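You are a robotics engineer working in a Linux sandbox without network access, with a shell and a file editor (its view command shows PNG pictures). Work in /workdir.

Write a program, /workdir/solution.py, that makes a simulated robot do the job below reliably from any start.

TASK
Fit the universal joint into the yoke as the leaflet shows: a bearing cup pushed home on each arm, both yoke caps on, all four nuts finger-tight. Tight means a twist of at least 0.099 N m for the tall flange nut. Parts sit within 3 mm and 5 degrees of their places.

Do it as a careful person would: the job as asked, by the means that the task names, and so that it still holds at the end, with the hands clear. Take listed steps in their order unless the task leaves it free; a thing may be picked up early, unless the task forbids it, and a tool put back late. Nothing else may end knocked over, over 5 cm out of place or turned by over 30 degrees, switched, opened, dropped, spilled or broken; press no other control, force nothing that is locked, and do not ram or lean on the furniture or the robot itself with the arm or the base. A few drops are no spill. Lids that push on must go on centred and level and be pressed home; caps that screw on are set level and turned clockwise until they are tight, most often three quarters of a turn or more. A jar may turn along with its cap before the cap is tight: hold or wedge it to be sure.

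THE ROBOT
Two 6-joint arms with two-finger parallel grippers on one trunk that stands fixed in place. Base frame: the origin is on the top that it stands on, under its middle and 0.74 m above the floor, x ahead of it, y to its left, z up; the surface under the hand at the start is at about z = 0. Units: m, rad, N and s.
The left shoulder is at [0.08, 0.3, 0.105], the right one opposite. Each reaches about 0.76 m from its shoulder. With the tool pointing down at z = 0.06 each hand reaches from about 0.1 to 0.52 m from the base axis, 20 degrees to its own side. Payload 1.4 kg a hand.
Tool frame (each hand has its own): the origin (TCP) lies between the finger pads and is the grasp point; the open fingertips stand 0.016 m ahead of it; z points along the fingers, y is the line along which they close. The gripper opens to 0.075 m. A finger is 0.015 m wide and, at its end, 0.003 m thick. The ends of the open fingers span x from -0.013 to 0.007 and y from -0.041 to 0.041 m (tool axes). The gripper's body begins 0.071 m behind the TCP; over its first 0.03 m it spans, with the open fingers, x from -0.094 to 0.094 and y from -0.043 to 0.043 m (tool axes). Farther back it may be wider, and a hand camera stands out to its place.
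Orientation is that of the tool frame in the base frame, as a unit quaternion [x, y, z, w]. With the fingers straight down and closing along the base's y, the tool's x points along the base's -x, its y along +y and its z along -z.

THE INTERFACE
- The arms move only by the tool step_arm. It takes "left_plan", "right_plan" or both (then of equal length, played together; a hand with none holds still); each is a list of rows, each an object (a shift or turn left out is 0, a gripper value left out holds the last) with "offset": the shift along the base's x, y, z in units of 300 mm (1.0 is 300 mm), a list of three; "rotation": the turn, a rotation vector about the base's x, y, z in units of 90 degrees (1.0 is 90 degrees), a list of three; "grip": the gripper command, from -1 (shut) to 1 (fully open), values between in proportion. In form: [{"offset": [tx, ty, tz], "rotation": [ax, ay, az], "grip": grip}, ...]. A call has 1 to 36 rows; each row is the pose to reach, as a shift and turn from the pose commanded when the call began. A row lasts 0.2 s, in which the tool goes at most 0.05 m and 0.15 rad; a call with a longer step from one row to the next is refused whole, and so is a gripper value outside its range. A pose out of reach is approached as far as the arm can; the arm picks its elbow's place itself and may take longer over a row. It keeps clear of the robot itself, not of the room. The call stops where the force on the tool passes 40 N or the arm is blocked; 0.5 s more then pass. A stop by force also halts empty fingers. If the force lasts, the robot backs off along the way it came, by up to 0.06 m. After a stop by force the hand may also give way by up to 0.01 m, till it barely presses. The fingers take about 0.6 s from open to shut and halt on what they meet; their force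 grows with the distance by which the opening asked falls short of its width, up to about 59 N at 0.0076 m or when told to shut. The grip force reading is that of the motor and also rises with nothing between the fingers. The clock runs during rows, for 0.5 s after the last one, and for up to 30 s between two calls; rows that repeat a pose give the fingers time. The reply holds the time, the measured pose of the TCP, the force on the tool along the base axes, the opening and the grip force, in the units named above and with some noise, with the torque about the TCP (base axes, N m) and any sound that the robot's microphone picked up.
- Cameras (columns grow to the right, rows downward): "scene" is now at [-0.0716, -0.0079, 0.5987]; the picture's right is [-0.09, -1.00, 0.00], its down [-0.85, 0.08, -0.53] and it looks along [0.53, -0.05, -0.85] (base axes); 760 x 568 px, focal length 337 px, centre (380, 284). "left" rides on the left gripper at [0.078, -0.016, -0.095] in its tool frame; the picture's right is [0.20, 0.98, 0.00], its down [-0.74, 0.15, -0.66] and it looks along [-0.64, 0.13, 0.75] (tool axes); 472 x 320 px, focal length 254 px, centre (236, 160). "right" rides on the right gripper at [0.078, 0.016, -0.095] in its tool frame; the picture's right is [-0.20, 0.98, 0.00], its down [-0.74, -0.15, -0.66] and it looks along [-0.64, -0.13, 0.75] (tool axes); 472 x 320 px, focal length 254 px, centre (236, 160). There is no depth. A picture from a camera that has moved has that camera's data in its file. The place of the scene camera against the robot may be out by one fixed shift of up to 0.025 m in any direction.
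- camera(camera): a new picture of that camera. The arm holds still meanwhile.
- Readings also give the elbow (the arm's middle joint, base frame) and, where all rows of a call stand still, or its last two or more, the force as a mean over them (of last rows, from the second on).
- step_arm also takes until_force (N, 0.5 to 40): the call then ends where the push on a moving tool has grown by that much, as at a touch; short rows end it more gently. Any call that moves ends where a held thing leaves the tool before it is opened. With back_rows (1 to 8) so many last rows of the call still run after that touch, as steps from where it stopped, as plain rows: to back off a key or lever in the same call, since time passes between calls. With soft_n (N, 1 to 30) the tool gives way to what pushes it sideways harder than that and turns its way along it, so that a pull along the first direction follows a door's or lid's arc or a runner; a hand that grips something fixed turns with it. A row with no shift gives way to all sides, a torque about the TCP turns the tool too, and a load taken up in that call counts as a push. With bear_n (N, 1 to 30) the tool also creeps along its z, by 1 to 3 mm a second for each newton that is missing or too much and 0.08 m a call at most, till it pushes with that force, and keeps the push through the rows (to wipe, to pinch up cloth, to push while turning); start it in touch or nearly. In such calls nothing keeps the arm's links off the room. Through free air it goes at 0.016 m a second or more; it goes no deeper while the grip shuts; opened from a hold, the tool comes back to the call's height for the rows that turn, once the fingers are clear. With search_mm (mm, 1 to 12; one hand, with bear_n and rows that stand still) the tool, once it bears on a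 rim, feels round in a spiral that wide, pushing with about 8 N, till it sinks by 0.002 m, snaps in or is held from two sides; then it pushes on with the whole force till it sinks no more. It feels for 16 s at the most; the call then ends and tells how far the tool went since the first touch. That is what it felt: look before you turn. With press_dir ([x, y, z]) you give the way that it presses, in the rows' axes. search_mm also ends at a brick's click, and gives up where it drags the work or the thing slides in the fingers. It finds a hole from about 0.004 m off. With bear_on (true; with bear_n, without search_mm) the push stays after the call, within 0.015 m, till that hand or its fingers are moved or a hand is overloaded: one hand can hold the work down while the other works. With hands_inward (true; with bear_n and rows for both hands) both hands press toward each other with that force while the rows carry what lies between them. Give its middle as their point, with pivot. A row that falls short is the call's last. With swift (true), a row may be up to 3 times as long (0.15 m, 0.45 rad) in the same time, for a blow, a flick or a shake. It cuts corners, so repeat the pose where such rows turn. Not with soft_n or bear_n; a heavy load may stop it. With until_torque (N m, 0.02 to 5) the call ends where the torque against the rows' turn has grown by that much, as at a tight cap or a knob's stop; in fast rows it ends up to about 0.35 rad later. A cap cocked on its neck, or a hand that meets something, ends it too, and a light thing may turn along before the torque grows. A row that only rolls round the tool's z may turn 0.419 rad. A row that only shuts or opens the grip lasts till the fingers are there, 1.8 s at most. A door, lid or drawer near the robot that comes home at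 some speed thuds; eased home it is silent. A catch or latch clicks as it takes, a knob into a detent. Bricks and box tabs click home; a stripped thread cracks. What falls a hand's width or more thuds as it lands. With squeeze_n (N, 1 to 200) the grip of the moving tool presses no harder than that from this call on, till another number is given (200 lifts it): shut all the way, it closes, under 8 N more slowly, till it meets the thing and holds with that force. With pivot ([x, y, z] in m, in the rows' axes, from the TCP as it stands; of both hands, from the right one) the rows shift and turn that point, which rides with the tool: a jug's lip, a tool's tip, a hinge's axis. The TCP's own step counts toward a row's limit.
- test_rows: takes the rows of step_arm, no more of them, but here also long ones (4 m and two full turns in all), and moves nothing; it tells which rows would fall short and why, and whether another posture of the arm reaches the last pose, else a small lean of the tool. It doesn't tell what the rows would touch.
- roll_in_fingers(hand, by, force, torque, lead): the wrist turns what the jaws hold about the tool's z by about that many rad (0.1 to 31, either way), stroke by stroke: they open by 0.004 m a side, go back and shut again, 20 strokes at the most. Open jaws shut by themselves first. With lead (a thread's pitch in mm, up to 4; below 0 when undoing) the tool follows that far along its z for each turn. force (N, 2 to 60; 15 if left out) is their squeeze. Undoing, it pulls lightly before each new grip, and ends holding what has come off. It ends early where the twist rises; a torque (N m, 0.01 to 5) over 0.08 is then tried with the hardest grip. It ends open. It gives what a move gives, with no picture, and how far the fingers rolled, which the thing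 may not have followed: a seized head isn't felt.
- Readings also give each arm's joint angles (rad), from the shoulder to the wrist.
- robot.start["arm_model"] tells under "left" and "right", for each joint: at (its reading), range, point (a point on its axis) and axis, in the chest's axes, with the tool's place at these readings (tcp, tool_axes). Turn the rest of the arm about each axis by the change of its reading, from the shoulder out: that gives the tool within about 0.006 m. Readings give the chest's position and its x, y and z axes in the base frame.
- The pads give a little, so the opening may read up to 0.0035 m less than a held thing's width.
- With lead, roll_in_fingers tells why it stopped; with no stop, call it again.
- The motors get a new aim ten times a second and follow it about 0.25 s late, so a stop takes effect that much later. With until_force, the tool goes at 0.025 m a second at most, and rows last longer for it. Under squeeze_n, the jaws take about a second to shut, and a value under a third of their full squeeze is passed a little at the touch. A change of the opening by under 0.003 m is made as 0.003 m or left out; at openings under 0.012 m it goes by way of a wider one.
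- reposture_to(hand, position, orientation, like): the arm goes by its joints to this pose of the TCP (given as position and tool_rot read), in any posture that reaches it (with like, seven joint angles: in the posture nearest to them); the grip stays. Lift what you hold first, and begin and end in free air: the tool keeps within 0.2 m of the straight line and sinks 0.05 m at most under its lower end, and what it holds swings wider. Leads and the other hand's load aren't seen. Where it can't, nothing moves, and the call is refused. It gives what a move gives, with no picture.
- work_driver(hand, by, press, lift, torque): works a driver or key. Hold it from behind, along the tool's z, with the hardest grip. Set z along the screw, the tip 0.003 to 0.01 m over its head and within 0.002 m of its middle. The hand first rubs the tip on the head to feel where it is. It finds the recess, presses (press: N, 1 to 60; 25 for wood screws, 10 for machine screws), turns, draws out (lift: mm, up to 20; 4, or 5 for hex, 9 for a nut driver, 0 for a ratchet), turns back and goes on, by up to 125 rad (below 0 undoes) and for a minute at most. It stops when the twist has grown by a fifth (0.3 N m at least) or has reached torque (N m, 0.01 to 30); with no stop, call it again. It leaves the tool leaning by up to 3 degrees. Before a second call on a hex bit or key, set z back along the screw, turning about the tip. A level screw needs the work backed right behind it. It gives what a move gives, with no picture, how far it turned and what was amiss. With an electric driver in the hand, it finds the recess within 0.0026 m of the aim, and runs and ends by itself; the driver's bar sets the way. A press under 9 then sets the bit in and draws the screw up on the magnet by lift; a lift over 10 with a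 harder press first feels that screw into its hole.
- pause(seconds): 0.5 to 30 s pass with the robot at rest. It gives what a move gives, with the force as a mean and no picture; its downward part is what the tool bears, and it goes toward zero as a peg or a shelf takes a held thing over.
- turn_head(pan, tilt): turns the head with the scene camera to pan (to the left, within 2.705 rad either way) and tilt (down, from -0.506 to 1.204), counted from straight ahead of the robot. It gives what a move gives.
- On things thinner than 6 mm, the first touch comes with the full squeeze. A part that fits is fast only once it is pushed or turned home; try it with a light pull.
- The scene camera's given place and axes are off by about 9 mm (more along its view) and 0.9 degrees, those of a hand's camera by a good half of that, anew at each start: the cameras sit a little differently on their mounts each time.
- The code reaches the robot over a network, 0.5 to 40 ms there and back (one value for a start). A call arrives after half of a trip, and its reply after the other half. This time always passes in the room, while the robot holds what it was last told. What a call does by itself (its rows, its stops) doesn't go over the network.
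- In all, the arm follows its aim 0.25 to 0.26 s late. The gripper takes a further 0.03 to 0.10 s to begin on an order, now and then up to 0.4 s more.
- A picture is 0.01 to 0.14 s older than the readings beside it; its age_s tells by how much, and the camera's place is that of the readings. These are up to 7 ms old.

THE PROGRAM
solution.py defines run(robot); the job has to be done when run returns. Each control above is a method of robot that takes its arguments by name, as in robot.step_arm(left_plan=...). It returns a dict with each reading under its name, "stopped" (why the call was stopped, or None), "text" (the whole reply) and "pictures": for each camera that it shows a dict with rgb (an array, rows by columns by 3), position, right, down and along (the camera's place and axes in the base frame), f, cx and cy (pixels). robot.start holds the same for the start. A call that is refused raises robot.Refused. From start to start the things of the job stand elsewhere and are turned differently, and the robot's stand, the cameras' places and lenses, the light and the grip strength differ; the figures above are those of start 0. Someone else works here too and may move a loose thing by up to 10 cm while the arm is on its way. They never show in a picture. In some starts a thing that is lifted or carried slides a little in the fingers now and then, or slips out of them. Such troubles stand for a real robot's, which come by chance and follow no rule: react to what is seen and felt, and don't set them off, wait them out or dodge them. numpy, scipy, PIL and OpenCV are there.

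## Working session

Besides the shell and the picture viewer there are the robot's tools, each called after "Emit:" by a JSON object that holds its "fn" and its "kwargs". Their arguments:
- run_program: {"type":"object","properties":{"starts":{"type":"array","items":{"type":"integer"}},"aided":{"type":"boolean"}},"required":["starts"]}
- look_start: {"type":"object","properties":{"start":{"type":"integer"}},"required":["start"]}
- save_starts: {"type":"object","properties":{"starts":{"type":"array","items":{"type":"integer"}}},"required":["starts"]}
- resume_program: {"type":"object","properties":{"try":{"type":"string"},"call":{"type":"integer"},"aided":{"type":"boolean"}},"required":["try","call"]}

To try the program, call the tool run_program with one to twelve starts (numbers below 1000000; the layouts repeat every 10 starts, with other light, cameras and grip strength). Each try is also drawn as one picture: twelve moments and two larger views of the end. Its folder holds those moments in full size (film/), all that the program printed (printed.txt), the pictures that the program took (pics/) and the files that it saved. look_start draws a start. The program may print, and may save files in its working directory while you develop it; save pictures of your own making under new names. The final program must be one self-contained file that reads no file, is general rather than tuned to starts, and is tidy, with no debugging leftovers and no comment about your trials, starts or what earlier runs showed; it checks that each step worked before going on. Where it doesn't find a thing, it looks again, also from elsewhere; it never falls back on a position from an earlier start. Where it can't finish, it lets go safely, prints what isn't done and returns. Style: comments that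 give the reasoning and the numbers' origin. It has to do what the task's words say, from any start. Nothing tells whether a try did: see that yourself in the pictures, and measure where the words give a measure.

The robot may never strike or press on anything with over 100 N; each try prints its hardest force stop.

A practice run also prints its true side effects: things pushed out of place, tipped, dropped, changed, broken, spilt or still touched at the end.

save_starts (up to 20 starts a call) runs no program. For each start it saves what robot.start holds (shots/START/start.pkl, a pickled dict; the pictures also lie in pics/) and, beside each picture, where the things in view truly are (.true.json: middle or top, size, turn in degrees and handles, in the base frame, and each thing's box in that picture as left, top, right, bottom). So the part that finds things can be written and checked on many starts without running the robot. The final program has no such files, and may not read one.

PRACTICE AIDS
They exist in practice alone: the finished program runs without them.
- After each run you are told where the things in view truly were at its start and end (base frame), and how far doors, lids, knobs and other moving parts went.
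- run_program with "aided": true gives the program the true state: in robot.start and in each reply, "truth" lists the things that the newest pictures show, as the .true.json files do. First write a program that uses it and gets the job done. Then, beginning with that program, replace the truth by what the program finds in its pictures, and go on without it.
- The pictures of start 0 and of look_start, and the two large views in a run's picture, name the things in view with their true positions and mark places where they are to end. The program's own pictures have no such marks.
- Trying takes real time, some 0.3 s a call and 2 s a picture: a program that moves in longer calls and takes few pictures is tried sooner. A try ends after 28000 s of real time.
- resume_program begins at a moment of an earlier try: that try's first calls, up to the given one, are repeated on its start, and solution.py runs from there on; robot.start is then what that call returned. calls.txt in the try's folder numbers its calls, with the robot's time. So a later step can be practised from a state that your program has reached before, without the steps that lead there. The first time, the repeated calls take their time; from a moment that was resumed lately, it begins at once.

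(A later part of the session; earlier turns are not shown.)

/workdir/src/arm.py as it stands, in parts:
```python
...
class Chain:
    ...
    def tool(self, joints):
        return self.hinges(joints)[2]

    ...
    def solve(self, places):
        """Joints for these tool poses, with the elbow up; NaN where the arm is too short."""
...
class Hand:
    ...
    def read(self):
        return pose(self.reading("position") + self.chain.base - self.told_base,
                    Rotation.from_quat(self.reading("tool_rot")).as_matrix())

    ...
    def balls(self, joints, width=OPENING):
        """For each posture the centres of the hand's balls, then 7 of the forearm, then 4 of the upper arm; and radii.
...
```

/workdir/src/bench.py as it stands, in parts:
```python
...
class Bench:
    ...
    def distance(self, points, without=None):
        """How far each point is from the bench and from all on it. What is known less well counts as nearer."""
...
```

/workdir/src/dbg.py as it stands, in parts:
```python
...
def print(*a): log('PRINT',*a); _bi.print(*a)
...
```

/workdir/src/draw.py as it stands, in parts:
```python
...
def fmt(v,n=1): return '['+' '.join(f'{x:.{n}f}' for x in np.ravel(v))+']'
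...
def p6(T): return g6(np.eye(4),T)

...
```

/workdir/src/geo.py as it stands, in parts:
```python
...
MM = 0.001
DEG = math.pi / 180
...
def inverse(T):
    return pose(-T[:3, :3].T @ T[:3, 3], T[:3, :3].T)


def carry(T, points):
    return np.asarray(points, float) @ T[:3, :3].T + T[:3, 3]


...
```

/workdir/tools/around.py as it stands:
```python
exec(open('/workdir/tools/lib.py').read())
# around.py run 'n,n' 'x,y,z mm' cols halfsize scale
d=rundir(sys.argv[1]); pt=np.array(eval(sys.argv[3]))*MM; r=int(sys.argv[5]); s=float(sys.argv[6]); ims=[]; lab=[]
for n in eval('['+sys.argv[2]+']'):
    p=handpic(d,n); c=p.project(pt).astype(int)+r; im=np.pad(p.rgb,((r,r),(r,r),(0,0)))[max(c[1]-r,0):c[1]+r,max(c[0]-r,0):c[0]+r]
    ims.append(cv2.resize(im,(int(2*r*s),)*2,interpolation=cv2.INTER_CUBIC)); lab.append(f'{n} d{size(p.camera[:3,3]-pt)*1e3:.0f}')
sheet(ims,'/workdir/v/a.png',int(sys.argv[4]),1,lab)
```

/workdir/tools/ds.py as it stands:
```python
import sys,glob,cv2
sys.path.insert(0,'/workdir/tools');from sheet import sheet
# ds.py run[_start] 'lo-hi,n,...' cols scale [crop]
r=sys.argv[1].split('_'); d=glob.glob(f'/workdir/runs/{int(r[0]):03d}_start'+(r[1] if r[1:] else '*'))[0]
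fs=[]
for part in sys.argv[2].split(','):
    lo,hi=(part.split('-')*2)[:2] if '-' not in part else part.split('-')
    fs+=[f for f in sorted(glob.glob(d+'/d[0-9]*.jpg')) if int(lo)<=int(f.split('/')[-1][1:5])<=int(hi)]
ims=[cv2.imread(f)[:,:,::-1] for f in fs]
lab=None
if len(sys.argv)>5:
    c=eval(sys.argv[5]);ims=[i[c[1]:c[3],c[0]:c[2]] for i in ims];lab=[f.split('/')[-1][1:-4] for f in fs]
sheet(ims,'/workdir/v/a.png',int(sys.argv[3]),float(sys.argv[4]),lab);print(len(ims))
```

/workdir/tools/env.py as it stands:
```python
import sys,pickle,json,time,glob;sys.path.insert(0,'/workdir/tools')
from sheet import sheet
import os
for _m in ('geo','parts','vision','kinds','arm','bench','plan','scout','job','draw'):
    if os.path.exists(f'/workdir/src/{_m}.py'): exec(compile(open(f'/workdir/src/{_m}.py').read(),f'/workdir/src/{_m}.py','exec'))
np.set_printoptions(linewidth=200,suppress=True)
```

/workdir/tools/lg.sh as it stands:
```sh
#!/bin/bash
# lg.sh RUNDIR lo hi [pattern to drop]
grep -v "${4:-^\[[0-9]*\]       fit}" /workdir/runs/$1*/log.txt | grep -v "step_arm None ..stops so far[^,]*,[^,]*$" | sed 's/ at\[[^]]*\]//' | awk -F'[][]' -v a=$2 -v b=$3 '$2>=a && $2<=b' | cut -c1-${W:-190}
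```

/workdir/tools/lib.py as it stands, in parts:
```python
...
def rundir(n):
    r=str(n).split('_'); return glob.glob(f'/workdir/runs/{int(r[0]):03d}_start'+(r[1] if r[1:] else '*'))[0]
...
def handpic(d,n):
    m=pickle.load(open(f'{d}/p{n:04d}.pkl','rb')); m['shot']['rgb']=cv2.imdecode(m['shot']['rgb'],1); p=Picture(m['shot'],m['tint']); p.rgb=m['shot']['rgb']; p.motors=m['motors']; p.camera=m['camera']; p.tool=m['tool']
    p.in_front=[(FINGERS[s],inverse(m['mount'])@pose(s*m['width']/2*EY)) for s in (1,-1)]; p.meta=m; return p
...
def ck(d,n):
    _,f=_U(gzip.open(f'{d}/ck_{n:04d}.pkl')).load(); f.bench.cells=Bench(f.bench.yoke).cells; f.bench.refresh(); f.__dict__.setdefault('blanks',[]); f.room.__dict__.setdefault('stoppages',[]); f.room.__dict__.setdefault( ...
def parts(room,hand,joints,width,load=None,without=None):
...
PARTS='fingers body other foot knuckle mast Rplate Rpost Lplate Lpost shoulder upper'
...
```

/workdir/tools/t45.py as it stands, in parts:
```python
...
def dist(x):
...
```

```bash
cd /workdir; W=210 tools/lg.sh 039_start21 840 1060 | grep -v "open_to\|glide" | head -120; ls runs/039_start21 | head -30
```

```text
[842]     step_arm stopped in row 3 (right hand): the torque grew by the amount asked; the commanded pose is now the measured one ['stopped in row 3 (right hand): the torque grew by the amount asked; the comman
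[842]    turn stopped in row 3 (right hand): the torque grew by the amount asked; the commanded pose is now the measured one by 3 w=12.3 g=27.2 F=[3.0, 2.3, 2.2] M=[0.01, 0.07, -0.02]
[846] > achieve the fourth nut t=1486.6 real=1389
[846] > pick t=1486.6 real=1390
[846] > visit [253.0 -222.9 8.0] t=1486.6 real=1390
[848]    travel ->  (0.2s) right miss[-1.0 -0.3 0.9 -0.1 0.1 -0.1] q=[19 -9 125 61 -15 -80] w=75.0 g=0.1 F=[-0.9, -0.3, 1.2] M=[-0.05, 0.03, -0.06]
[849] > take_in  [253.0 -222.9 8.0] 1.0000 t=1491.5 real=1393
[849]    identify  [244.6 -218.7 8.0] 1.0000 ->  (4.0s) 
[849] < take_in 
[849] > visit [277.6 -224.8 8.0] t=1491.5 real=1398
[850]    travel ->  (0.2s) right miss[0.6 1.4 0.6 -0.2 -0.3 0.8] q=[15 4 114 62 0 34] w=75.0 g=0.1 F=[-3.2, -0.8, -1.3] M=[0.07, -0.01, 0.01]
[851] > take_in  [277.6 -224.8 8.0] 0.9930 t=1502.3 real=1403
[851]    identify  [245.7 -224.7 8.0] 0.9930 ->  (3.7s) 
[851] < take_in 
[851] > rescan [221.0 -128.7 0.0] t=1502.3 real=1407
[853] > visit [422.0 -262.0 8.0] t=1507.4 real=1410
[854]    travel ->  (0.1s) right miss[-2.0 -2.1 -0.6 -0.6 0.2 -0.2] q=[-6 18 101 50 -16 35] w=75.0 g=0.0 F=[-3.2, 0.6, -0.2] M=[-0.06, 0.0, 0.0]
[855] > take_in  [422.0 -262.0 8.0] 0.9860 t=1509.8 real=1412
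[855]    identify  [425.3 -234.3 8.0] 0.9860 ->  (4.1s) 
[855] < take_in 
[855] > visit [396.6 254.9 8.0] t=1509.8 real=1417
[855] > park t=1509.8 real=1417
[856]    travel ->  (0.1s) right miss[3.4 1.2 1.2 0.7 -0.2 -0.6] q=[-30 25 72 81 -2 1] w=75.0 g=0.0 F=[-2.7, 2.3, -1.8] M=[0.03, -0.04, -0.04]
[857]    travel ->  (0.1s) left miss[-1.7 0.4 -0.0 0.4 0.5 0.5] q=[1 -26 129 49 10 18] w=74.5 g=0.1 F=[1.8, -1.1, 0.9] M=[0.0, 0.03, 0.06]
[858] > take_in  [396.6 254.9 8.0] 0.9790 t=1519.4 real=1421
[858]    identify  [396.6 254.9 8.0] 0.9790 ->  (4.5s) 
[858] < take_in 
[858] > visit [457.1 -305.1 8.0] t=1519.4 real=1426
[858] > park t=1519.4 real=1426
[859]    travel ->  (0.1s) left miss[2.9 -0.6 -1.4 -0.7 -0.7 -0.5] q=[-10 4 100 79 2 -11] w=74.5 g=0.1 F=[-3.4, 1.1, -2.0] M=[-0.07, -0.01, -0.05]
[860]    travel ->  (0.1s) right miss[-2.7 -0.6 -0.3 -0.4 -0.0 0.6] q=[-11 37 73 67 -19 9] w=75.0 g=0.1 F=[-2.5, -0.2, 1.0] M=[-0.04, 0.02, 0.02]
[861] > take_in  [457.1 -305.1 8.0] 0.9720 t=1528.5 real=1431
[861]    identify  [477.0 -300.0 8.0] 0.9720 ->  (4.3s) 
[861] < take_in 
[861] > visit [425.3 -234.3 8.0] t=1528.5 real=1435
[862]    travel ->  (0.1s) right miss[2.3 1.0 -1.6 0.2 -0.5 -0.1] q=[-2 20 90 67 -15 98] w=75.0 g=0.0 F=[4.3, 0.0, 0.3] M=[0.04, -0.03, -0.01]
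[863] > take_in  [425.3 -234.3 8.0] 0.9650 t=1537.7 real=1440
[863]    identify  [426.0 -232.0 8.0] 0.9650 ->  (4.3s) 
[863] < take_in 
[863] > rescan [221.0 -128.7 0.0] t=1537.7 real=1444
[865] > visit [352.7 -199.3 8.0] t=1543.3 real=1447
[866]    travel ->  (0.1s) right miss[0.1 0.8 1.5 -0.0 -0.2 -0.5] q=[4 22 96 69 -13 64] w=75.0 g=0.1 F=[-1.1, -0.5, 1.5] M=[0.01, -0.01, -0.05]
[867] > take_in  [352.7 -199.3 8.0] 0.9580 t=1545.8 real=1449
[867]    identify  [380.0 -218.0 8.0] 0.9580 ->  (4.2s) 
[867] < take_in 
[867] > visit [296.8 -155.0 8.0] t=1545.8 real=1454
[868]    travel ->  (0.1s) right miss[0.3 -1.1 -0.2 -0.8 -0.4 -0.1] q=[13 24 96 69 -22 14] w=75.0 g=0.1 F=[0.0, 1.1, 0.9] M=[-0.07, -0.01, -0.04]
[869] > take_in  [296.8 -155.0 8.0] 0.9510 t=1553.6 real=1458
[869]    identify  [298.0 -130.0 8.0] 0.9510 ->  (3.5s) 
[869] < take_in 
[869] > visit [298.3 -199.7 8.0] t=1553.6 real=1461
[870]    travel ->  (0.1s) right miss[-1.3 0.7 -1.0 -0.1 0.4 0.2] q=[16 -0 111 68 -15 -84] w=75.0 g=0.0 F=[1.6, 0.0, 1.5] M=[0.0, 0.01, -0.04]
[871] > take_in  [298.3 -199.7 8.0] 0.9440 t=1562.1 real=1466
[871]    identify  [275.4 -223.4 8.0] 0.9440 ->  (4.2s) 
[871] < take_in 
[871] > visit [246.6 -211.3 8.0] t=1562.1 real=1471
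[872]    travel ->  (0.1s) right miss[1.7 -0.7 0.5 -0.0 -0.3 0.5] q=[13 -26 122 74 -11 -46] w=75.0 g=0.0 F=[0.7, 0.1, 1.5] M=[0.04, -0.04, 0.0]
[873] > take_in  [246.6 -211.3 8.0] 0.9370 t=1569.1 real=1475
[873]    identify  [248.4 -221.1 8.0] 0.9370 ->  (4.1s) 
[873] < take_in 
[873] > rescan [221.0 -128.7 0.0] t=1569.1 real=1479
[875] > visit [395.0 -236.5 8.0] t=1574.7 real=1482
[876]    travel ->  (0.1s) right miss[-1.8 -2.3 0.0 -0.9 0.4 -0.7] q=[10 21 92 67 -14 -90] w=75.0 g=0.1 F=[-5.3, -1.9, -2.2] M=[-0.01, 0.07, -0.06]
[877] > take_in  [395.0 -236.5 8.0] 0.9300 t=1578.0 real=1484
[877]    identify  [395.0 -236.5 8.0] 0.9300 ->  (4.1s) 
[877] < take_in 
[877] > visit [478.0 -312.0 8.0] t=1578.0 real=1489
[878]    travel ->  (0.1s) right miss[1.3 3.5 1.1 0.7 -0.3 0.4] q=[6 37 68 74 -1 -94] w=75.0 g=0.0 F=[-7.1, -0.8, -1.1] M=[0.01, -0.04, -0.06]
[879] > take_in  [478.0 -312.0 8.0] 0.9230 t=1584.2 real=1492
[879]    identify  [486.9 -310.3 8.0] 0.9230 ->  (4.3s) 
[879] < take_in 
[879] > visit [232.0 -86.0 8.0] t=1584.2 real=1496
[879] > park t=1584.2 real=1497
[880]    travel ->  (0.1s) right miss[-0.8 -2.8 -3.2 0.4 0.4 0.3] q=[-31 25 73 80 -2 -0] w=75.0 g=0.1 F=[-0.3, 0.3, -1.5] M=[-0.06, -0.04, 0.0]
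[881]    travel ->  (0.7s) left miss[-1.8 1.2 1.7 0.5 -0.3 0.2] q=[-40 28 91 60 42 -26] w=74.5 g=0.1 F=[-5.2, 3.2, -1.2] M=[-0.09, -0.02, -0.02]
[882] > take_in  [232.0 -86.0 8.0] 0.9160 t=1601.0 real=1506
[882]    identify  [243.6 -99.2 8.0] 0.9160 ->  (3.4s) 
[882] < take_in 
[882] > visit [297.0 -122.7 8.0] t=1601.0 real=1510
[883]    travel ->  (0.1s) left miss[-0.5 0.3 1.0 -0.3 0.8 0.0] q=[-40 29 86 49 38 -25] w=74.5 g=0.1 F=[1.9, 0.2, 1.7] M=[0.01, 0.04, 0.04]
[884] > take_in  [297.0 -122.7 8.0] 0.9090 t=1606.5 real=1513
[884]    identify  [297.0 -122.7 8.0] 0.9090 ->  (4.2s) 
[884] < take_in 
[884] > rescan [221.0 -128.7 0.0] t=1606.5 real=1517
[886] > visit [402.0 -382.0 8.0] t=1612.1 real=1520
[886] > park t=1612.1 real=1520
[887]    travel ->  (1.7s) left miss[1.3 -2.1 -1.5 0.1 -0.3 -0.1] q=[-11 4 99 80 0 -13] w=74.5 g=0.1 F=[0.4, -0.9, 0.6] M=[-0.05, -0.01, 0.03]
[888]    travel ->  (0.1s) right miss[0.2 1.3 1.6 0.4 -0.4 0.0] q=[-12 31 78 71 -0 7] w=75.0 g=0.1 F=[-0.1, 0.2, 1.4] M=[-0.02, 0.06, 0.02]
[889] > take_in  [402.0 -382.0 8.0] 0.9020 t=1622.8 real=1528
[889]    identify  [402.0 -382.0 8.0] 0.9020 ->  (4.5s) 
[889] < take_in 
[889] > visit [412.3 -101.9 8.0] t=1622.8 real=1532
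[890]    travel ->  (0.1s) right miss[-1.1 -2.6 -1.2 -0.7 0.1 -0.0] q=[17 36 75 64 -18 18] w=75.0 g=0.1 F=[-7.9, -1.2, -1.9] M=[-0.06, -0.05, -0.03]
[891] > take_in  [412.3 -101.9 8.0] 0.8950 t=1631.1 real=1537
[891]    identify  [412.3 -101.9 8.0] 0.8950 ->  (4.8s) 
[891] < take_in 
[891] > visit [366.8 -25.9 8.0] t=1631.1 real=1542
[892]    travel ->  (0.2s) right miss[-0.4 1.4 -0.5 0.4 0.6 0.1] q=[29 32 81 57 -18 31] w=75.0 g=0.1 F=[4.2, 1.0, 0.5] M=[0.06, 0.05, 0.03]
[893] > take_in  [366.8 -25.9 8.0] 0.8880 t=1638.5 real=1546
[893]    identify  [366.8 -25.9 8.0] 0.8880 ->  (4.7s) 
[893] < take_in 
[893] > visit [241.8 -225.2 8.0] t=1638.5 real=1551
[894]    travel ->  (0.3s) right miss[2.3 2.0 2.2 0.3 -0.8 0.3] q=[36 -29 123 73 9 35] w=75.0 g=0.0 F=[1.8, 0.6, 1.3] M=[0.05, 0.03, 0.03]
[895] > take_in  [241.8 -225.2 8.0] 0.8810 t=1647.2 real=1556
[895]    identify  [264.3 -222.2 8.0] 0.8810 -> nut[245.9 -224.5 7.9 74.7 60.0 60.0] truth [1 -0 -1] y76.0 t96 (4.3s) 
[895] < take_in 
[895]    find nut [221.0 -128.7 0.0] -> nut[245.9 -224.5 7.9 74.7 60.0 60.0] truth [1 -0 -1] y76.0 t96 (91.4s) 
[895]    pick nut[245.9 -224.5 7.9 74.7 60.0 60.0] truth [1 -0 -1] y76.0 t96 -> Choice(6.3 right w=0.015 short=None grasp[0.0 13.0 2.8 61.9 61.9 -73.7])
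[897]    travel ->  (0.3s) right miss[-1.5 -0.7 -0.0 -0.4 0.1 0.2] q=[21 -9 128 53 6 33] w=29.1 g=0.0 F=[0.5, 0.6, 3.4] M=[-0.01, 0.05, -0.04]
[898] > confirm  nut[245.9 -224.5 7.9 74.7 60.0 60.0] truth [1 -0 -1] y76.0 t96 t=1657.0 real=1566
[898]    identify  [245.9 -224.5 7.9] ->  (4.1s) 
[898]       locate merit 1.08
[898]    relocate -> [244.1 -226.2 7.9 73.3 62.9 62.8] (0.1s) truth [3 2 -1] y76.0 t96
[900]       locate merit 0.89
[900]    relocate -> [243.9 -226.1 7.5 73.6 62.8 62.4] (0.1s) truth [3 1 -0] y76.0 t96
[902]       locate merit 1.01
[902]    relocate -> [245.1 -224.2 8.1 73.9 62.7 61.9] (0.1s) truth [2 -1 -1] y76.0 t96
[904] > put t=1668.5 real=1577
[905]    watch ->  (0.3s) UNTIED held[-0.2 0.1 0.2 0.1 0.7 -0.2] off seat[118.9 -73.7 -56.8] truth [2 1 -1] y79.0 t95
[905]    put -> Choice(5.1 right w=None short=None  place[124.0 -40.0 7.0 52.4 90.7 90.7]) (0.1s) 
calls.txt
ck_0005.pkl
ck_0030.pkl
ck_0051.pkl
ck_0055.pkl
ck_0072.pkl
ck_0082.pkl
ck_0090.pkl
ck_0103.pkl
ck_0133.pkl
ck_0143.pkl
ck_0147.pkl
ck_0165.pkl
ck_0173.pkl
ck_0188.pkl
ck_0212.pkl
ck_0223.pkl
ck_0226.pkl
ck_0240.pkl
ck_0248.pkl
ck_0262.pkl
ck_0287.pkl
ck_0298.pkl
ck_0302.pkl
ck_0325.pkl
ck_0345.pkl
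ck_0357.pkl
ck_0361.pkl
ck_0363.pkl
ck_0365.pkl
```

```bash
cd /workdir; W=230 tools/lg.sh 039_start21 905 1060 | grep -v "locate merit" | cut -c1-200 | head -110; python3 tools/around.py 39_21 '849,851,873,895' 246,-224.5,8 4 70 3
```

```text
[905]    watch ->  (0.3s) UNTIED held[-0.2 0.1 0.2 0.1 0.7 -0.2] off seat[118.9 -73.7 -56.8] truth [2 1 -1] y79.0 t95
[905]    put -> Choice(5.1 right w=None short=None  place[124.0 -40.0 7.0 52.4 90.7 90.7]) (0.1s) 
[905] > put_down Choice(5.1 right w=None short=None  place[124.0 -40.0 7.0 52.4 90.7 90.7]) t=1668.5 real=1578
[906]    travel ->  (22.2s) right miss[-0.2 -0.7 1.8 0.3 0.2 0.4] q=[72 4 115 52 7 41] w=13.9 g=28.9 F=[-0.9, 0.0, 0.7] M=[-0.02, -0.02, -0.02]
[907]    watch ->  (0.7s) held[-0.3 0.1 0.3 0.1 0.8 -0.1] off seat[-99.4 -29.2 -56.0] truth [2 -0 -1] y118.0 t94
[908]    glide ->  (0.0s) miss[-0.9 -0.2 -1.0 -0.1 -0.1 -0.1] w=13.9 g=29.2 F=[-1.1, -1.4, 0.2] M=[-0.04, -0.02, -0.02]
[909]    glide ->  (0.0s) miss[-0.7 0.5 1.6 0.0 -0.2 -0.1] w=13.9 g=29.3 F=[-1.6, -0.9, 4.9] M=[-0.05, -0.02, -0.05]
[910]    press ->  (0.0s) 0.1N miss[0.2 0.4 0.3 -0.1 0.1 -0.0] w=13.9 g=29.2 F=[-1.7, -3.0, -0.4] M=[-0.01, 0.02, -0.01]
[911]    open_to 0.0289 ->  (0.0s) w=28.9 g=0.1 F=[0.3, 2.2, -1.6] M=[0.02, 0.02, 0.04]
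[912]    glide ->  (0.0s) miss[1.3 1.1 -0.1 0.4 -0.0 0.2] w=28.9 g=0.0 F=[0.6, -0.1, -2.2] M=[0.0, -0.02, 0.02]
[912] > pick t=1705.5 real=1626
[912]    find nut [123.6 -39.1 7.0] -> nut[123.6 -39.1 7.0 52.4 90.7 90.7] truth [2 0 0] y118.0 t94 (0.0s) 
[912]    pick nut[123.6 -39.1 7.0 52.4 90.7 90.7] truth [2 0 0] y118.0 t94 -> Choice(2.0 left w=0.015 short=None grasp[0.0 11.9 6.9 97.5 97.5 -45.5])
[912] > park t=1705.5 real=1626
[913]    open_to 0.0750 ->  (0.0s) w=75.0 g=0.1 F=[-0.4, -0.9, -1.2] M=[0.02, 0.02, 0.02]
[915]    travel ->  (3.6s) right miss[-0.2 -1.6 -0.0 -0.4 0.3 -0.4] q=[-30 25 72 81 -1 1] w=75.0 g=0.0 F=[-5.2, 2.9, -3.1] M=[-0.07, -0.07, -0.01]
[917]    open_to 0.0290 ->  (0.0s) w=29.5 g=0.0 F=[-1.8, 1.8, -1.4] M=[0.07, -0.03, 0.02]
[918]    travel ->  (0.9s) left miss[1.5 -1.0 -0.2 0.2 -0.4 -0.1] q=[-54 20 114 52 39 -82] w=29.5 g=0.0 F=[-2.1, 1.5, 0.7] M=[0.05, -0.03, -0.03]
[919] > confirm  nut[123.6 -39.1 7.0 52.4 90.7 90.7] truth [2 0 0] y118.0 t94 t=1728.5 real=1642
[919]    identify  [123.6 -39.1 7.0] -> nut[124.4 -37.8 7.9 50.9 92.2 92.2] truth [2 -1 -1] y118.0 t94 (3.9s) 
[919]    relocate -> [124.4 -37.7 6.0 51.2 92.2 91.8] (0.1s) truth [2 -1 1] y118.0 t94
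[920]    glide ->  (0.0s) miss[-0.5 -0.9 0.6 -0.2 -0.0 0.2] w=29.5 g=0.1 F=[-0.9, -1.1, 0.6] M=[0.05, -0.03, -0.05]
[921]    relocate -> [124.9 -37.6 5.1 52.4 91.2 90.4] (0.1s) truth [1 -1 2] y118.0 t94
[922]    glide ->  (0.0s) miss[-1.4 -0.1 2.9 0.2 0.9 0.2] w=29.3 g=0.0 F=[-3.9, 3.5, 7.9] M=[0.25, -0.82, 0.28]
[923]    relocate -> [123.8 -37.4 3.9 52.7 91.2 89.9] (0.1s) truth [2 -1 3] y118.0 t94
[924]    glide ->  (0.0s) miss[-0.9 0.1 4.0 -0.3 0.7 0.2] w=29.5 g=0.0 F=[0.8, 0.5, 16.0] M=[1.22, -1.29, -0.22]
[925]    relocate -> [123.0 -37.5 3.0 53.1 91.2 89.3] (0.1s) truth [3 -1 4] y118.0 t94
[926]    glide ->  (0.0s) miss[-0.9 0.4 4.1 0.1 0.7 0.3] w=28.9 g=0.0 F=[-0.7, 7.4, 23.9] M=[0.88, -2.6, 0.95]
[927]    relocate -> [122.1 -37.4 2.0 52.9 91.8 89.4] (0.1s) truth [4 -1 5] y118.0 t94
[928]    glide ->  (0.0s) miss[-0.9 1.3 2.3 0.6 0.7 0.3] w=29.5 g=0.0 F=[4.2, 1.9, 30.2] M=[2.23, -2.44, -0.29]
[929]    relocate -> [120.7 -35.4 0.6 52.7 92.4 89.4] (0.1s) truth [5 -3 6] y118.0 t94
[930]    glide ->  (0.0s) miss[1.1 -0.9 2.4 0.5 0.4 0.7] w=29.1 g=0.0 F=[7.8, -1.7, 36.0] M=[3.26, -2.79, -0.8]
[931]    relocate -> [120.1 -34.6 -1.1 52.9 92.6 89.0] (0.1s) truth [6 -4 8] y118.0 t94
[932]     step_arm stopped in row 1 (left hand): the force on the tool passed its limit at 40 N (the readings are from after the stop); the commanded pose is now the measured one ['stopped in row 1 (l
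[932]    open_to 0 -> stopped in row 1 (left hand): the force on the tool passed its limit at 40 N (the readings are from after the stop); the commanded pose is now the measured one (0.0s) w=18.1 g=1.
[933]    open_to 0.0290 ->  (0.0s) w=28.7 g=0.1 F=[6.3, -2.4, 15.6] M=[1.5, -1.28, -0.68]
[934]    glide ->  (0.0s) miss[-2.2 1.8 -7.7 0.9 0.0 -0.1] w=29.1 g=0.0 F=[0.9, -1.8, -1.3] M=[-0.06, 0.05, -0.01]
[934] PRINT Working on the fourth nut: the fingers did not close on the nut as they should.
[934] > pick t=1745.8 real=1658
[934] > visit [321.3 -180.9 8.0] t=1745.8 real=1658
[936]    open_to 0.0750 ->  (0.0s) w=74.7 g=0.0 F=[1.9, -2.4, 0.1] M=[0.09, -0.05, 0.01]
[937]    travel ->  (1.9s) left miss[-1.7 -0.1 0.5 -0.2 0.6 -0.3] q=[-42 38 76 45 38 -55] w=74.7 g=0.0 F=[2.6, -2.6, 0.5] M=[-0.01, 0.08, 0.0]
[938] > take_in  [321.3 -180.9 8.0] 1.0000 t=1755.8 real=1666
[938]    identify  [325.6 -178.7 8.0] 1.0000 ->  (4.3s) 
[938] < take_in 
[938] > visit [383.6 -216.0 8.0] t=1755.8 real=1671
[939]    travel ->  (0.1s) left miss[1.3 -1.1 0.6 0.0 -0.3 -0.5] q=[-43 38 77 32 28 -77] w=74.7 g=0.0 F=[3.7, -2.5, 1.2] M=[0.03, 0.03, -0.05]
[940] > take_in  [383.6 -216.0 8.0] 0.9930 t=1762.8 real=1675
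[940]    identify  [380.0 -214.0 8.0] 0.9930 ->  (4.4s) 
[940] < take_in 
[940] > rescan [120.1 -34.6 0.0] t=1762.8 real=1679
[942] > visit [123.0 -41.5 8.0] t=1768.7 real=1682
[943]    travel ->  (1.3s) left miss[1.7 -2.0 1.3 -0.1 -0.0 0.6] q=[-61 -4 129 36 17 -87] w=74.7 g=0.1 F=[-2.1, 2.5, -1.2] M=[-0.06, 0.01, 0.03]
[944] > take_in  [123.0 -41.5 8.0] 0.9860 t=1774.1 real=1687
[944]    identify  [125.1 -33.1 8.0] 0.9860 ->  (4.1s) 
[944] < take_in 
[944] > visit [403.7 -383.7 8.0] t=1774.1 real=1691
[944] > park t=1774.1 real=1692
[945]    travel ->  (0.5s) left miss[-2.4 0.6 -0.6 0.0 -0.1 -0.0] q=[-10 4 100 80 1 -12] w=74.7 g=0.0 F=[-2.5, -0.2, -2.3] M=[-0.06, 0.04, 0.04]
[946]    travel ->  (0.1s) right miss[-1.0 1.9 1.6 0.4 -0.1 -0.1] q=[-10 31 77 71 -0 -10] w=75.0 g=0.1 F=[-2.5, 1.5, 0.3] M=[-0.01, 0.02, -0.04]
[947] > take_in  [403.7 -383.7 8.0] 0.9790 t=1787.0 real=1698
[947]    identify  [403.7 -383.7 8.0] 0.9790 ->  (4.3s) 
[947] < take_in 
[947] > visit [125.1 -33.1 8.0] t=1787.0 real=1703
[948]    travel ->  (1.0s) right miss[1.0 -2.1 -2.1 -0.3 -0.3 -0.1] q=[72 -1 119 49 -7 -28] w=75.0 g=0.1 F=[2.0, 3.1, 0.9] M=[-0.04, 0.0, 0.01]
[949] > take_in  [125.1 -33.1 8.0] 0.9720 t=1797.8 real=1713
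[949]    identify  [124.2 -36.5 8.0] 0.9720 -> nut[124.2 -38.4 7.9 52.1 91.1 91.1] truth [2 -0 -1] y118.0 t94 (4.2s) 
[949] < take_in 
[949]    find nut [120.1 -34.6 0.0] -> nut[124.2 -38.4 7.9 52.1 91.1 91.1] truth [2 -0 -1] y118.0 t94 (29.5s) 
[949]    pick nut[124.2 -38.4 7.9 52.1 91.1 91.1] truth [2 -0 -1] y118.0 t94 -> Choice(1.9 left w=0.015 short=None grasp[0.0 11.9 6.9 97.5 -97.5 45.5])
[949] > park t=1797.8 real=1717
[950]    travel ->  (1.4s) right miss[1.6 1.7 1.4 -0.4 -0.6 0.4] q=[-30 24 73 80 -2 0] w=75.0 g=0.1 F=[-5.0, 3.3, -2.4] M=[0.0, -0.05, 0.04]
[952]    open_to 0.0290 ->  (0.0s) w=28.7 g=0.1 F=[-0.4, 0.9, -1.0] M=[-0.02, -0.01, 0.0]
[953]    travel ->  (0.8s) left miss[0.6 1.2 -0.8 0.3 -0.1 0.2] q=[-66 11 111 53 39 82] w=28.7 g=0.1 F=[1.0, -1.0, 2.1] M=[0.04, -0.04, 0.03]
[954] > confirm  nut[124.2 -38.4 7.9 52.1 91.1 91.1] truth [2 -0 -1] y118.0 t94 t=1819.1 real=1738
[954]    identify  [124.2 -38.4 7.9] ->  (4.2s) 
[954]    relocate -> [119.6 -42.9 6.5 56.2 86.3 86.5] (0.1s) truth [6 4 1] y118.0 t94
[955]    glide ->  (0.0s) miss[-1.1 -0.3 0.8 -0.0 0.2 -0.1] w=28.7 g=0.0 F=[0.2, -2.1, 0.4] M=[0.02, -0.05, 0.02]
[956] PRINT Working on the fourth nut: the nut is no longer where it was.
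[956] > pick t=1825.3 real=1746
[956] > visit [124.0 -40.0 8.0] t=1825.3 real=1746
[958]    open_to 0.0750 ->  (0.0s) w=74.7 g=0.0 F=[-0.3, -0.7, -0.9] M=[0.03, 0.0, 0.01]
[959]    travel ->  (0.3s) left miss[-0.4 -0.7 -1.0 -0.1 0.1 -0.4] q=[-77 14 100 64 15 83] w=74.7 g=0.1 F=[-0.2, 0.6, -2.0] M=[-0.06, 0.02, -0.02]
[960] > take_in  [124.0 -40.0 8.0] 1.0000 t=1830.3 real=1750
[960]    identify  [125.2 -38.4 8.0] 1.0000 ->  (4.5s) 
[960] < take_in 
[960] > visit [125.2 -38.4 8.0] t=1830.3 real=1755
[961]    travel ->  (0.1s) left miss[0.2 0.6 2.2 0.0 0.0 0.1] q=[-77 24 87 69 0 -17] w=74.7 g=0.0 F=[-0.1, -1.1, -0.1] M=[0.01, 0.01, -0.05]
[962] > take_in  [125.2 -38.4 8.0] 0.9930 t=1839.1 real=1761
[962]    identify  [127.0 -36.0 8.0] 0.9930 ->  (4.5s) 
[962] < take_in 
[962] > rescan [119.6 -42.9 0.0] t=1839.1 real=1766
[964] > visit [280.0 -547.3 8.0] t=1845.2 real=1769
[964] > park t=1845.2 real=1770
[965]    travel ->  (0.6s) left miss[-0.4 -0.1 0.9 -0.1 0.2 0.2] q=[-11 4 100 79 1 -12] w=74.7 g=0.0 F=[-2.3, 0.6, -1.7] M=[-0.05, 0.03, -0.02]
[966]    travel ->  (0.1s) right miss[-1.1 -0.2 0.3 0.3 0.3 -0.6] q=[-45 24 88 68 0 -4] w=75.0 g=0.1 F=[0.0, 0.9, 1.1] M=[0.04, -0.01, -0.05]
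[967] > take_in  [280.0 -547.3 8.0] 0.9860 t=1852.4 real=1774
[967]    identify  [280.0 -547.3 8.0] 0.9860 ->  (4.3s) 
[967] < take_in 
[967] > visit [220.4 -100.7 8.0] t=1852.4 real=1779
[968]    travel ->  (0.1s) right miss[-0.4 -2.4 -2.1 -0.9 -0.3 0.3] q=[2 -23 135 63 -41 29] w=75.0 g=0.0 F=[0.9, -1.5, 1.5] M=[-0.05, 0.0, 0.01]
[969] > take_in  [220.4 -100.7 8.0] 0.9790 t=1860.7 real=1784
[969]    identify  [220.4 -100.7 8.0] 0.9790 ->  (0.7s) 
[969] < take_in 
[969] > visit [291.8 -206.4 8.0] t=1860.7 real=1785
[970]    travel ->  (0.2s) right miss[-1.3 3.5 2.7 1.3 -0.1 0.1] q=[-4 3 123 54 -26 39] w=75.0 g=0.1 F=[-4.0, 1.2, 0.0] M=[0.01, 0.01, 0.03]
[971] > take_in  [291.8 -206.4 8.0] 0.9720 t=1864.9 real=1788
[971]    identify  [298.6 -199.4 8.0] 0.9720 ->  (5.0s) 
[971] < take_in 
[971] > visit [369.1 -192.0 8.0] t=1864.9 real=1795
```

View /workdir/v/a.png

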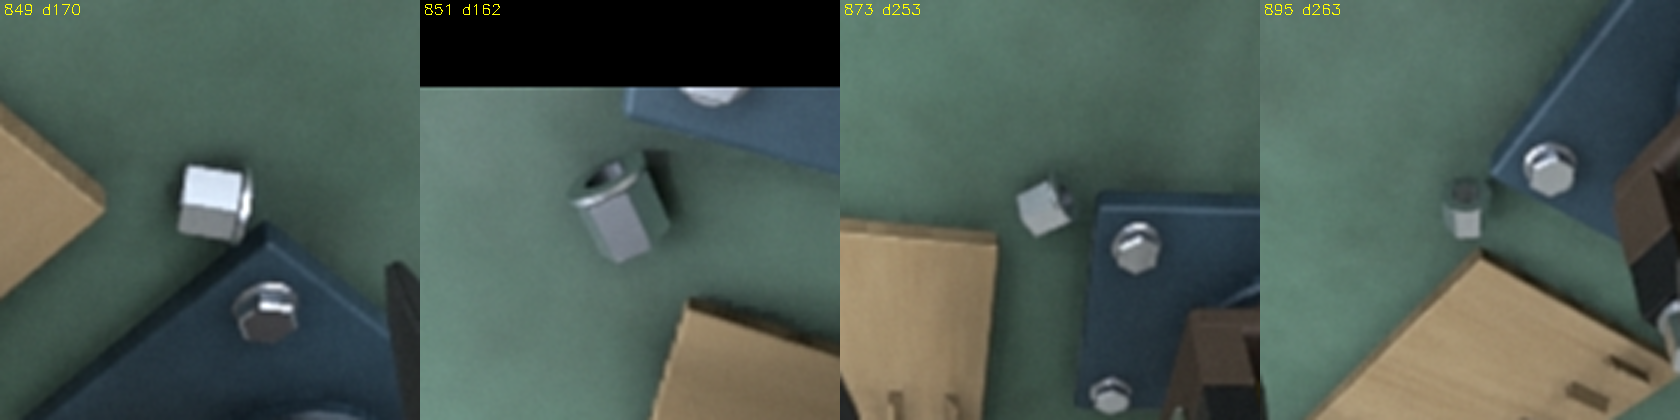

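```bash
cd /workdir; python3 tools/ds.py 39_21 '919,923,927,931' 2 0.8; grep "< survey\|< calibrate" runs/039_start21/log.txt; ls runs/039_start21/film runs/039_start21/*.png | head -40; cat runs/039_start21/printed.txt
```

```text
4
[5] < survey [221.0 -128.7 0.0 0.0 0.0 -44.9] leaflet [485.4 50.9 0.0 0.0 0.0 -58.0]
[18] < calibrate errors [1.1 0.7 0.9 2.4 0.7 -1.0 -0.0 -0.4 -0.4 0.2 -0.0 0.0] base [2.1 -7.9 0.0] true [-4.0 -8.7 0.0] mount [-5.3 1.0 4.3 -0.4 -0.3 -0.2] 0.96
[72] < calibrate errors [-0.5 -0.4 -0.4 -2.5 -1.3 -0.0 0.0 0.3 2.2 1.7 -0.0 0.0] base [-16.3 -12.1 0.0] true [-4.0 -8.7 0.0] mount [-6.4 2.6 -1.0 -0.3 -0.1 0.1] 0.94
runs/039_start21/film.png
runs/039_start21/m0005.png
runs/039_start21/m0018.png
runs/039_start21/m0020.png
runs/039_start21/m0057.png
runs/039_start21/m0072.png
runs/039_start21/m0149.png
runs/039_start21/m0151.png
runs/039_start21/m0155.png
runs/039_start21/m0228.png
runs/039_start21/m0230.png
runs/039_start21/m0304.png
runs/039_start21/m0307.png
runs/039_start21/m0311.png
runs/039_start21/m0313.png
runs/039_start21/m0706.png
runs/039_start21/m0708.png
runs/039_start21/m0712.png
runs/039_start21/m0849.png
runs/039_start21/m0851.png
runs/039_start21/m0855.png
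runs/039_start21/m0858.png
runs/039_start21/m0861.png
runs/039_start21/m0863.png
runs/039_start21/m0867.png
runs/039_start21/m0869.png
runs/039_start21/m0871.png
runs/039_start21/m0873.png
runs/039_start21/m0877.png
runs/039_start21/m0879.png
runs/039_start21/m0882.png
runs/039_start21/m0884.png
runs/039_start21/m0889.png
runs/039_start21/m0891.png
runs/039_start21/m0893.png
runs/039_start21/m0895.png
runs/039_start21/m0938.png
runs/039_start21/m0940.png
runs/039_start21/m0944.png
runs/039_start21/m0947.png
Working on the first nut: there is no way to take the nut.
Working on the fourth nut: the fingers did not close on the nut as they should.
Working on the fourth nut: the nut is no longer where it was.
Working on the fourth nut: the nut is no longer where it was.
The joint is fitted and the nuts are tight.
```

View /workdir/v/a.png

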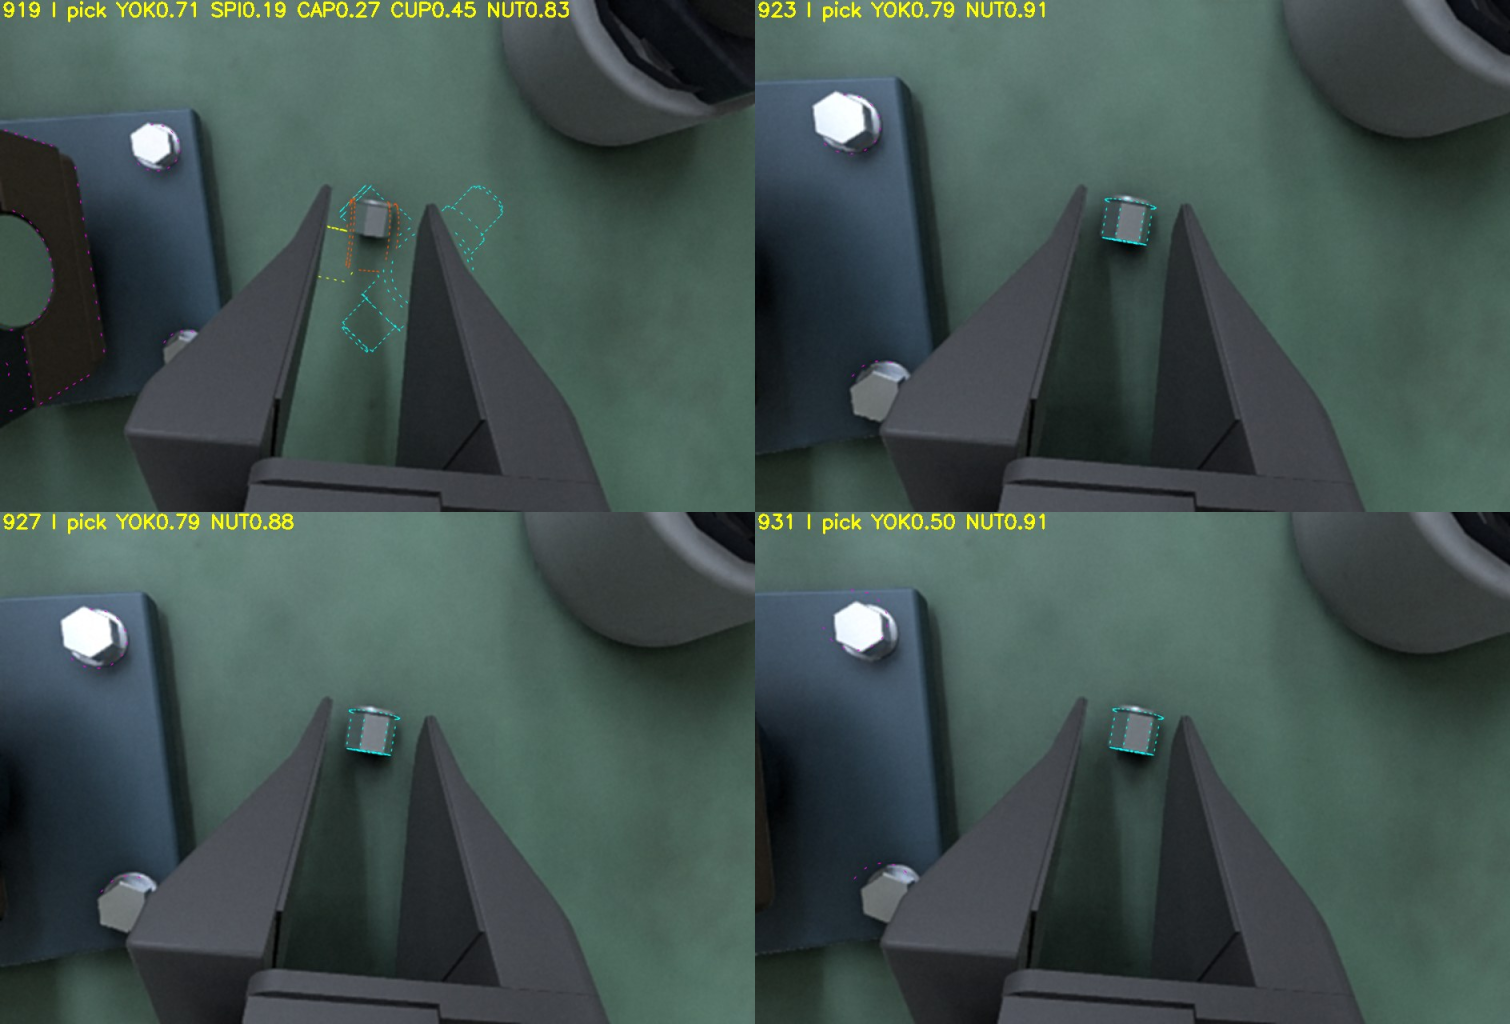

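```bash
cd /workdir; cat > tools/t60.py <<'E'
exec(open('/workdir/tools/lib.py').read())
d=rundir('39_21'); f=ck(d,912); h=f.hands[1]
print(PARTS)
for n in (919,921,923,925,931):
    p=handpic(d,n); q=h.chain.solve(p.tool)
    print(n,fmt(parts(f.room,h,q,0.029,without=f.bench.loose[-1])[0],0),p6(p.tool),fmt(q/DEG,0))
    (c,),r=h.balls(q,0.029); dist=f.bench.distance(c)-r
    for k in np.argsort(dist)[:4]: print('    ',k,fmt(dist[k:k+1]*1e3),'ball tool',fmt(carry(inverse(p.tool),c[k])*1e3,0),r[k],'yoke',fmt(carry(inverse(f.bench.yoke),c[k])*1e3,0))
    Y=inverse(p.tool)@f.bench.yoke
    print('   studs in tool',[fmt(carry(Y,np.array([a*33,b*23,98])*MM)*1e3,0) for a in (1,-1) for b in (1,-1)])
    print('   lever dirs', fmt(p.tool[:3,:3].ravel(),2))
print(f.bench.leaflet[0][1])
E
python3 tools/t60.py; grep -n "leaflet" runs/039_start21/*.txt runs/039_start21/*.json | cut -c1-300 | head
```

```text
fingers body other foot knuckle mast Rplate Rpost Lplate Lpost shoulder upper
919 [30 36 235 48 66 95 144 210 166 222 204 186] [131.1 -36.6 53.7 36.4 -136.4 13.1] [-54 20 114 52 39 -82]
     11 [35.6] ball tool [-30 -29 -60] 0.013000000000000001 yoke [-85 53 81]
     6 [36.0] ball tool [-4 -31 -70] 0.014 yoke [-86 40 105]
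     9 [37.3] ball tool [-62 -29 -60] 0.013000000000000001 yoke [-79 77 60]
     3 [38.0] ball tool [-44 -31 -70] 0.014 yoke [-78 69 80]
   studs in tool ['[-20 -150 -74]', '[14 -163 -46]', '[-7 -87 -63]', '[27 -99 -35]']
   lever dirs [-0.67 -0.50 -0.55 -0.38 0.87 -0.32 0.64 -0.00 -0.77]
921 [14 17 241 45 66 103 145 208 158 214 202 184] [129.8 -35.0 30.5 38.8 -135.2 14.5] [-53 21 119 44 40 -84]
     2 [16.7] ball tool [-82 31 -70] 0.014 yoke [-137 114 31]
     1 [16.9] ball tool [-82 -0 -70] 0.014 yoke [-106 107 31]
     0 [17.0] ball tool [-82 -31 -70] 0.014 yoke [-76 100 31]
     10 [23.0] ball tool [-62 28 -60] 0.013000000000000001 yoke [-139 92 36]
   studs in tool ['[-1 -155 -88]', '[34 -166 -59]', '[11 -91 -79]', '[45 -101 -50]']
   lever dirs [-0.65 -0.53 -0.55 -0.40 0.85 -0.35 0.65 -0.00 -0.76]
923 [3 4 243 45 67 103 146 206 159 217 206 186] [129.6 -34.1 19.9 36.7 -134.8 13.0] [-53 24 118 44 41 -81]
     0 [4.5] ball tool [-82 -31 -70] 0.014 yoke [-74 99 18]
     1 [4.8] ball tool [-82 -0 -70] 0.014 yoke [-104 107 19]
     2 [5.0] ball tool [-82 31 -70] 0.014 yoke [-134 115 19]
     9 [11.1] ball tool [-62 -29 -60] 0.013000000000000001 yoke [-82 78 24]
   studs in tool ['[5 -153 -101]', '[39 -165 -72]', '[18 -89 -89]', '[51 -101 -60]']
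   lever dirs [-0.65 -0.50 -0.57 -0.38 0.86 -0.32 0.66 0.01 -0.75]
925 [3 4 245 44 67 102 146 208 159 216 206 186] [129.0 -33.8 19.8 35.9 -134.6 13.8] [-53 24 118 44 41 -81]
     2 [3.8] ball tool [-82 31 -70] 0.014 yoke [-134 114 18]
     1 [3.9] ball tool [-82 -0 -70] 0.014 yoke [-104 106 18]
     0 [4.0] ball tool [-82 -31 -70] 0.014 yoke [-74 98 18]
     10 [10.6] ball tool [-62 28 -60] 0.013000000000000001 yoke [-137 93 24]
   studs in tool ['[4 -154 -100]', '[37 -166 -71]', '[17 -91 -89]', '[50 -103 -60]']
   lever dirs [-0.65 -0.50 -0.57 -0.37 0.87 -0.33 0.66 -0.00 -0.75]
931 [-2 -2 247 43 67 101 148 208 156 213 204 184] [128.0 -32.5 14.7 37.1 -134.1 13.9] [-53 24 120 42 41 -82]
     0 [-1.7] ball tool [-82 -31 -70] 0.014 yoke [-77 99 12]
     1 [-1.6] ball tool [-82 -0 -70] 0.014 yoke [-107 107 12]
     2 [-1.5] ball tool [-82 31 -70] 0.014 yoke [-137 115 12]
     9 [5.1] ball tool [-62 -29 -60] 0.013000000000000001 yoke [-85 79 18]
   studs in tool ['[10 -156 -103]', '[43 -168 -73]', '[22 -92 -92]', '[55 -104 -62]']
   lever dirs [-0.64 -0.51 -0.57 -0.38 0.86 -0.34 0.67 0.00 -0.75]
[[ 0.52991926  0.8480481   0.          0.48541262]
 [-0.8480481   0.52991926  0.          0.05087225]
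 [ 0.          0.          1.          0.        ]
 [ 0.          0.          0.          1.        ]]
runs/039_start21/log.txt:2:[5] < survey [221.0 -128.7 0.0 0.0 0.0 -44.9] leaflet [485.4 50.9 0.0 0.0 0.0 -58.0]grep: runs/039_start21/*.json: No such file or directory
```

```bash
cd /workdir; cat tools/env.py; cat src/draw.py; cat tools/around.py; ls tools
```

```text
import sys,pickle,json,time,glob;sys.path.insert(0,'/workdir/tools')
from sheet import sheet
import os
for _m in ('geo','parts','vision','kinds','arm','bench','plan','scout','job','draw'):
    if os.path.exists(f'/workdir/src/{_m}.py'): exec(compile(open(f'/workdir/src/{_m}.py').read(),f'/workdir/src/{_m}.py','exec'))
np.set_printoptions(linewidth=200,suppress=True)


import pickle as _pk
def draw(pic,items,s=3,crop=None,rgb=None):
    im=cv2.resize(np.clip(pic.smooth,0,255).astype(np.uint8) if rgb is None else rgb,None,fx=s,fy=s,interpolation=cv2.INTER_CUBIC)
    cols=[(255,0,255),(0,255,255),(255,255,0),(255,80,0),(0,255,0)]
    for k,(shape,T) in enumerate(items):
        w,q,pixels,normals=pic.trace(shape,T,items[:k]+items[k+1:])
        for p,n in zip(pixels,normals):
            t=n[::-1]*[1,-1]*0.7
            a,b=((p+0.5-t)*s-0.5)*16,((p+0.5+t)*s-0.5)*16
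            cv2.line(im,tuple(int(v) for v in a),tuple(int(v) for v in b),cols[k%5],1,cv2.LINE_AA,4)
    if crop: im=im[int(crop[1]*s):int(crop[3]*s),int(crop[0]*s):int(crop[2]*s)]
    return im
SC=np.array([1e3]*3+[180/np.pi]*3)
def fmt(v,n=1): return '['+' '.join(f'{x:.{n}f}' for x in np.ravel(v))+']'
def g6(A,B): return fmt(gap(A,B)*SC)
def p6(T): return g6(np.eye(4),T)

def mapimg(b,s=2):
    pal=np.array([(0,0,0),(40,140,60),(200,160,90),(40,60,200),(255,0,255),(255,255,0)],np.uint8)
    im=pal[b.labels];im[b.walls]=im[b.walls]//2+110
    im=cv2.resize(im,None,fx=s,fy=s,interpolation=cv2.INTER_NEAREST)
    for sh,T in b.assembly()+b.leaflet+[(t.kind.shape,t.place) for t in b.loose]:
        for c,_ in sh.pieces[:1 if sh is YOKE else 99]:
            p=((carry(T,c)[:,:2]-MAP_CORNER)/CELL+0.5)*s
            cv2.polylines(im,[cv2.convexHull(p[:,::-1].round().astype(np.int32))],True,(255,255,255),1)
    return im[::-1,::-1].copy()
exec(open('/workdir/tools/lib.py').read())
# around.py run 'n,n' 'x,y,z mm' cols halfsize scale
d=rundir(sys.argv[1]); pt=np.array(eval(sys.argv[3]))*MM; r=int(sys.argv[5]); s=float(sys.argv[6]); ims=[]; lab=[]
for n in eval('['+sys.argv[2]+']'):
    p=handpic(d,n); c=p.project(pt).astype(int)+r; im=np.pad(p.rgb,((r,r),(r,r),(0,0)))[max(c[1]-r,0):c[1]+r,max(c[0]-r,0):c[0]+r]
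    ims.append(cv2.resize(im,(int(2*r*s),)*2,interpolation=cv2.INTER_CUBIC)); lab.append(f'{n} d{size(p.camera[:3,3]-pt)*1e3:.0f}')
sheet(ims,'/workdir/v/a.png',int(sys.argv[4]),1,lab)
around.py
ba.py
c1.py
crop.py
ds.py
env.py
f1.py
f2.py
fake.py
lg.sh
lib.py
mk.sh
p1.py
raw.py
sets.py
sheet.py
sub.py
t1.py
t10.py
t11.py
t12.py
t13.py
t14.py
t15.py
t16.py
t17.py
t18.py
t19.py
t2.py
t20.py
t21.py
t22.py
t23.py
t24.py
t25.py
t26.py
t27.py
t28.py
t29.py
t3.py
t30.py
t31.py
t4.py
t40.py
t41.py
t42.py
t43.py
t44.py
t45.py
t46.py
t5.py
t50.py
t51.py
t52.py
t53.py
t54.py
t55.py
t56.py
t6.py
t60.py
t7.py
t8.py
t9.py
tri.py
x.sh
y1.py
y2.py
```

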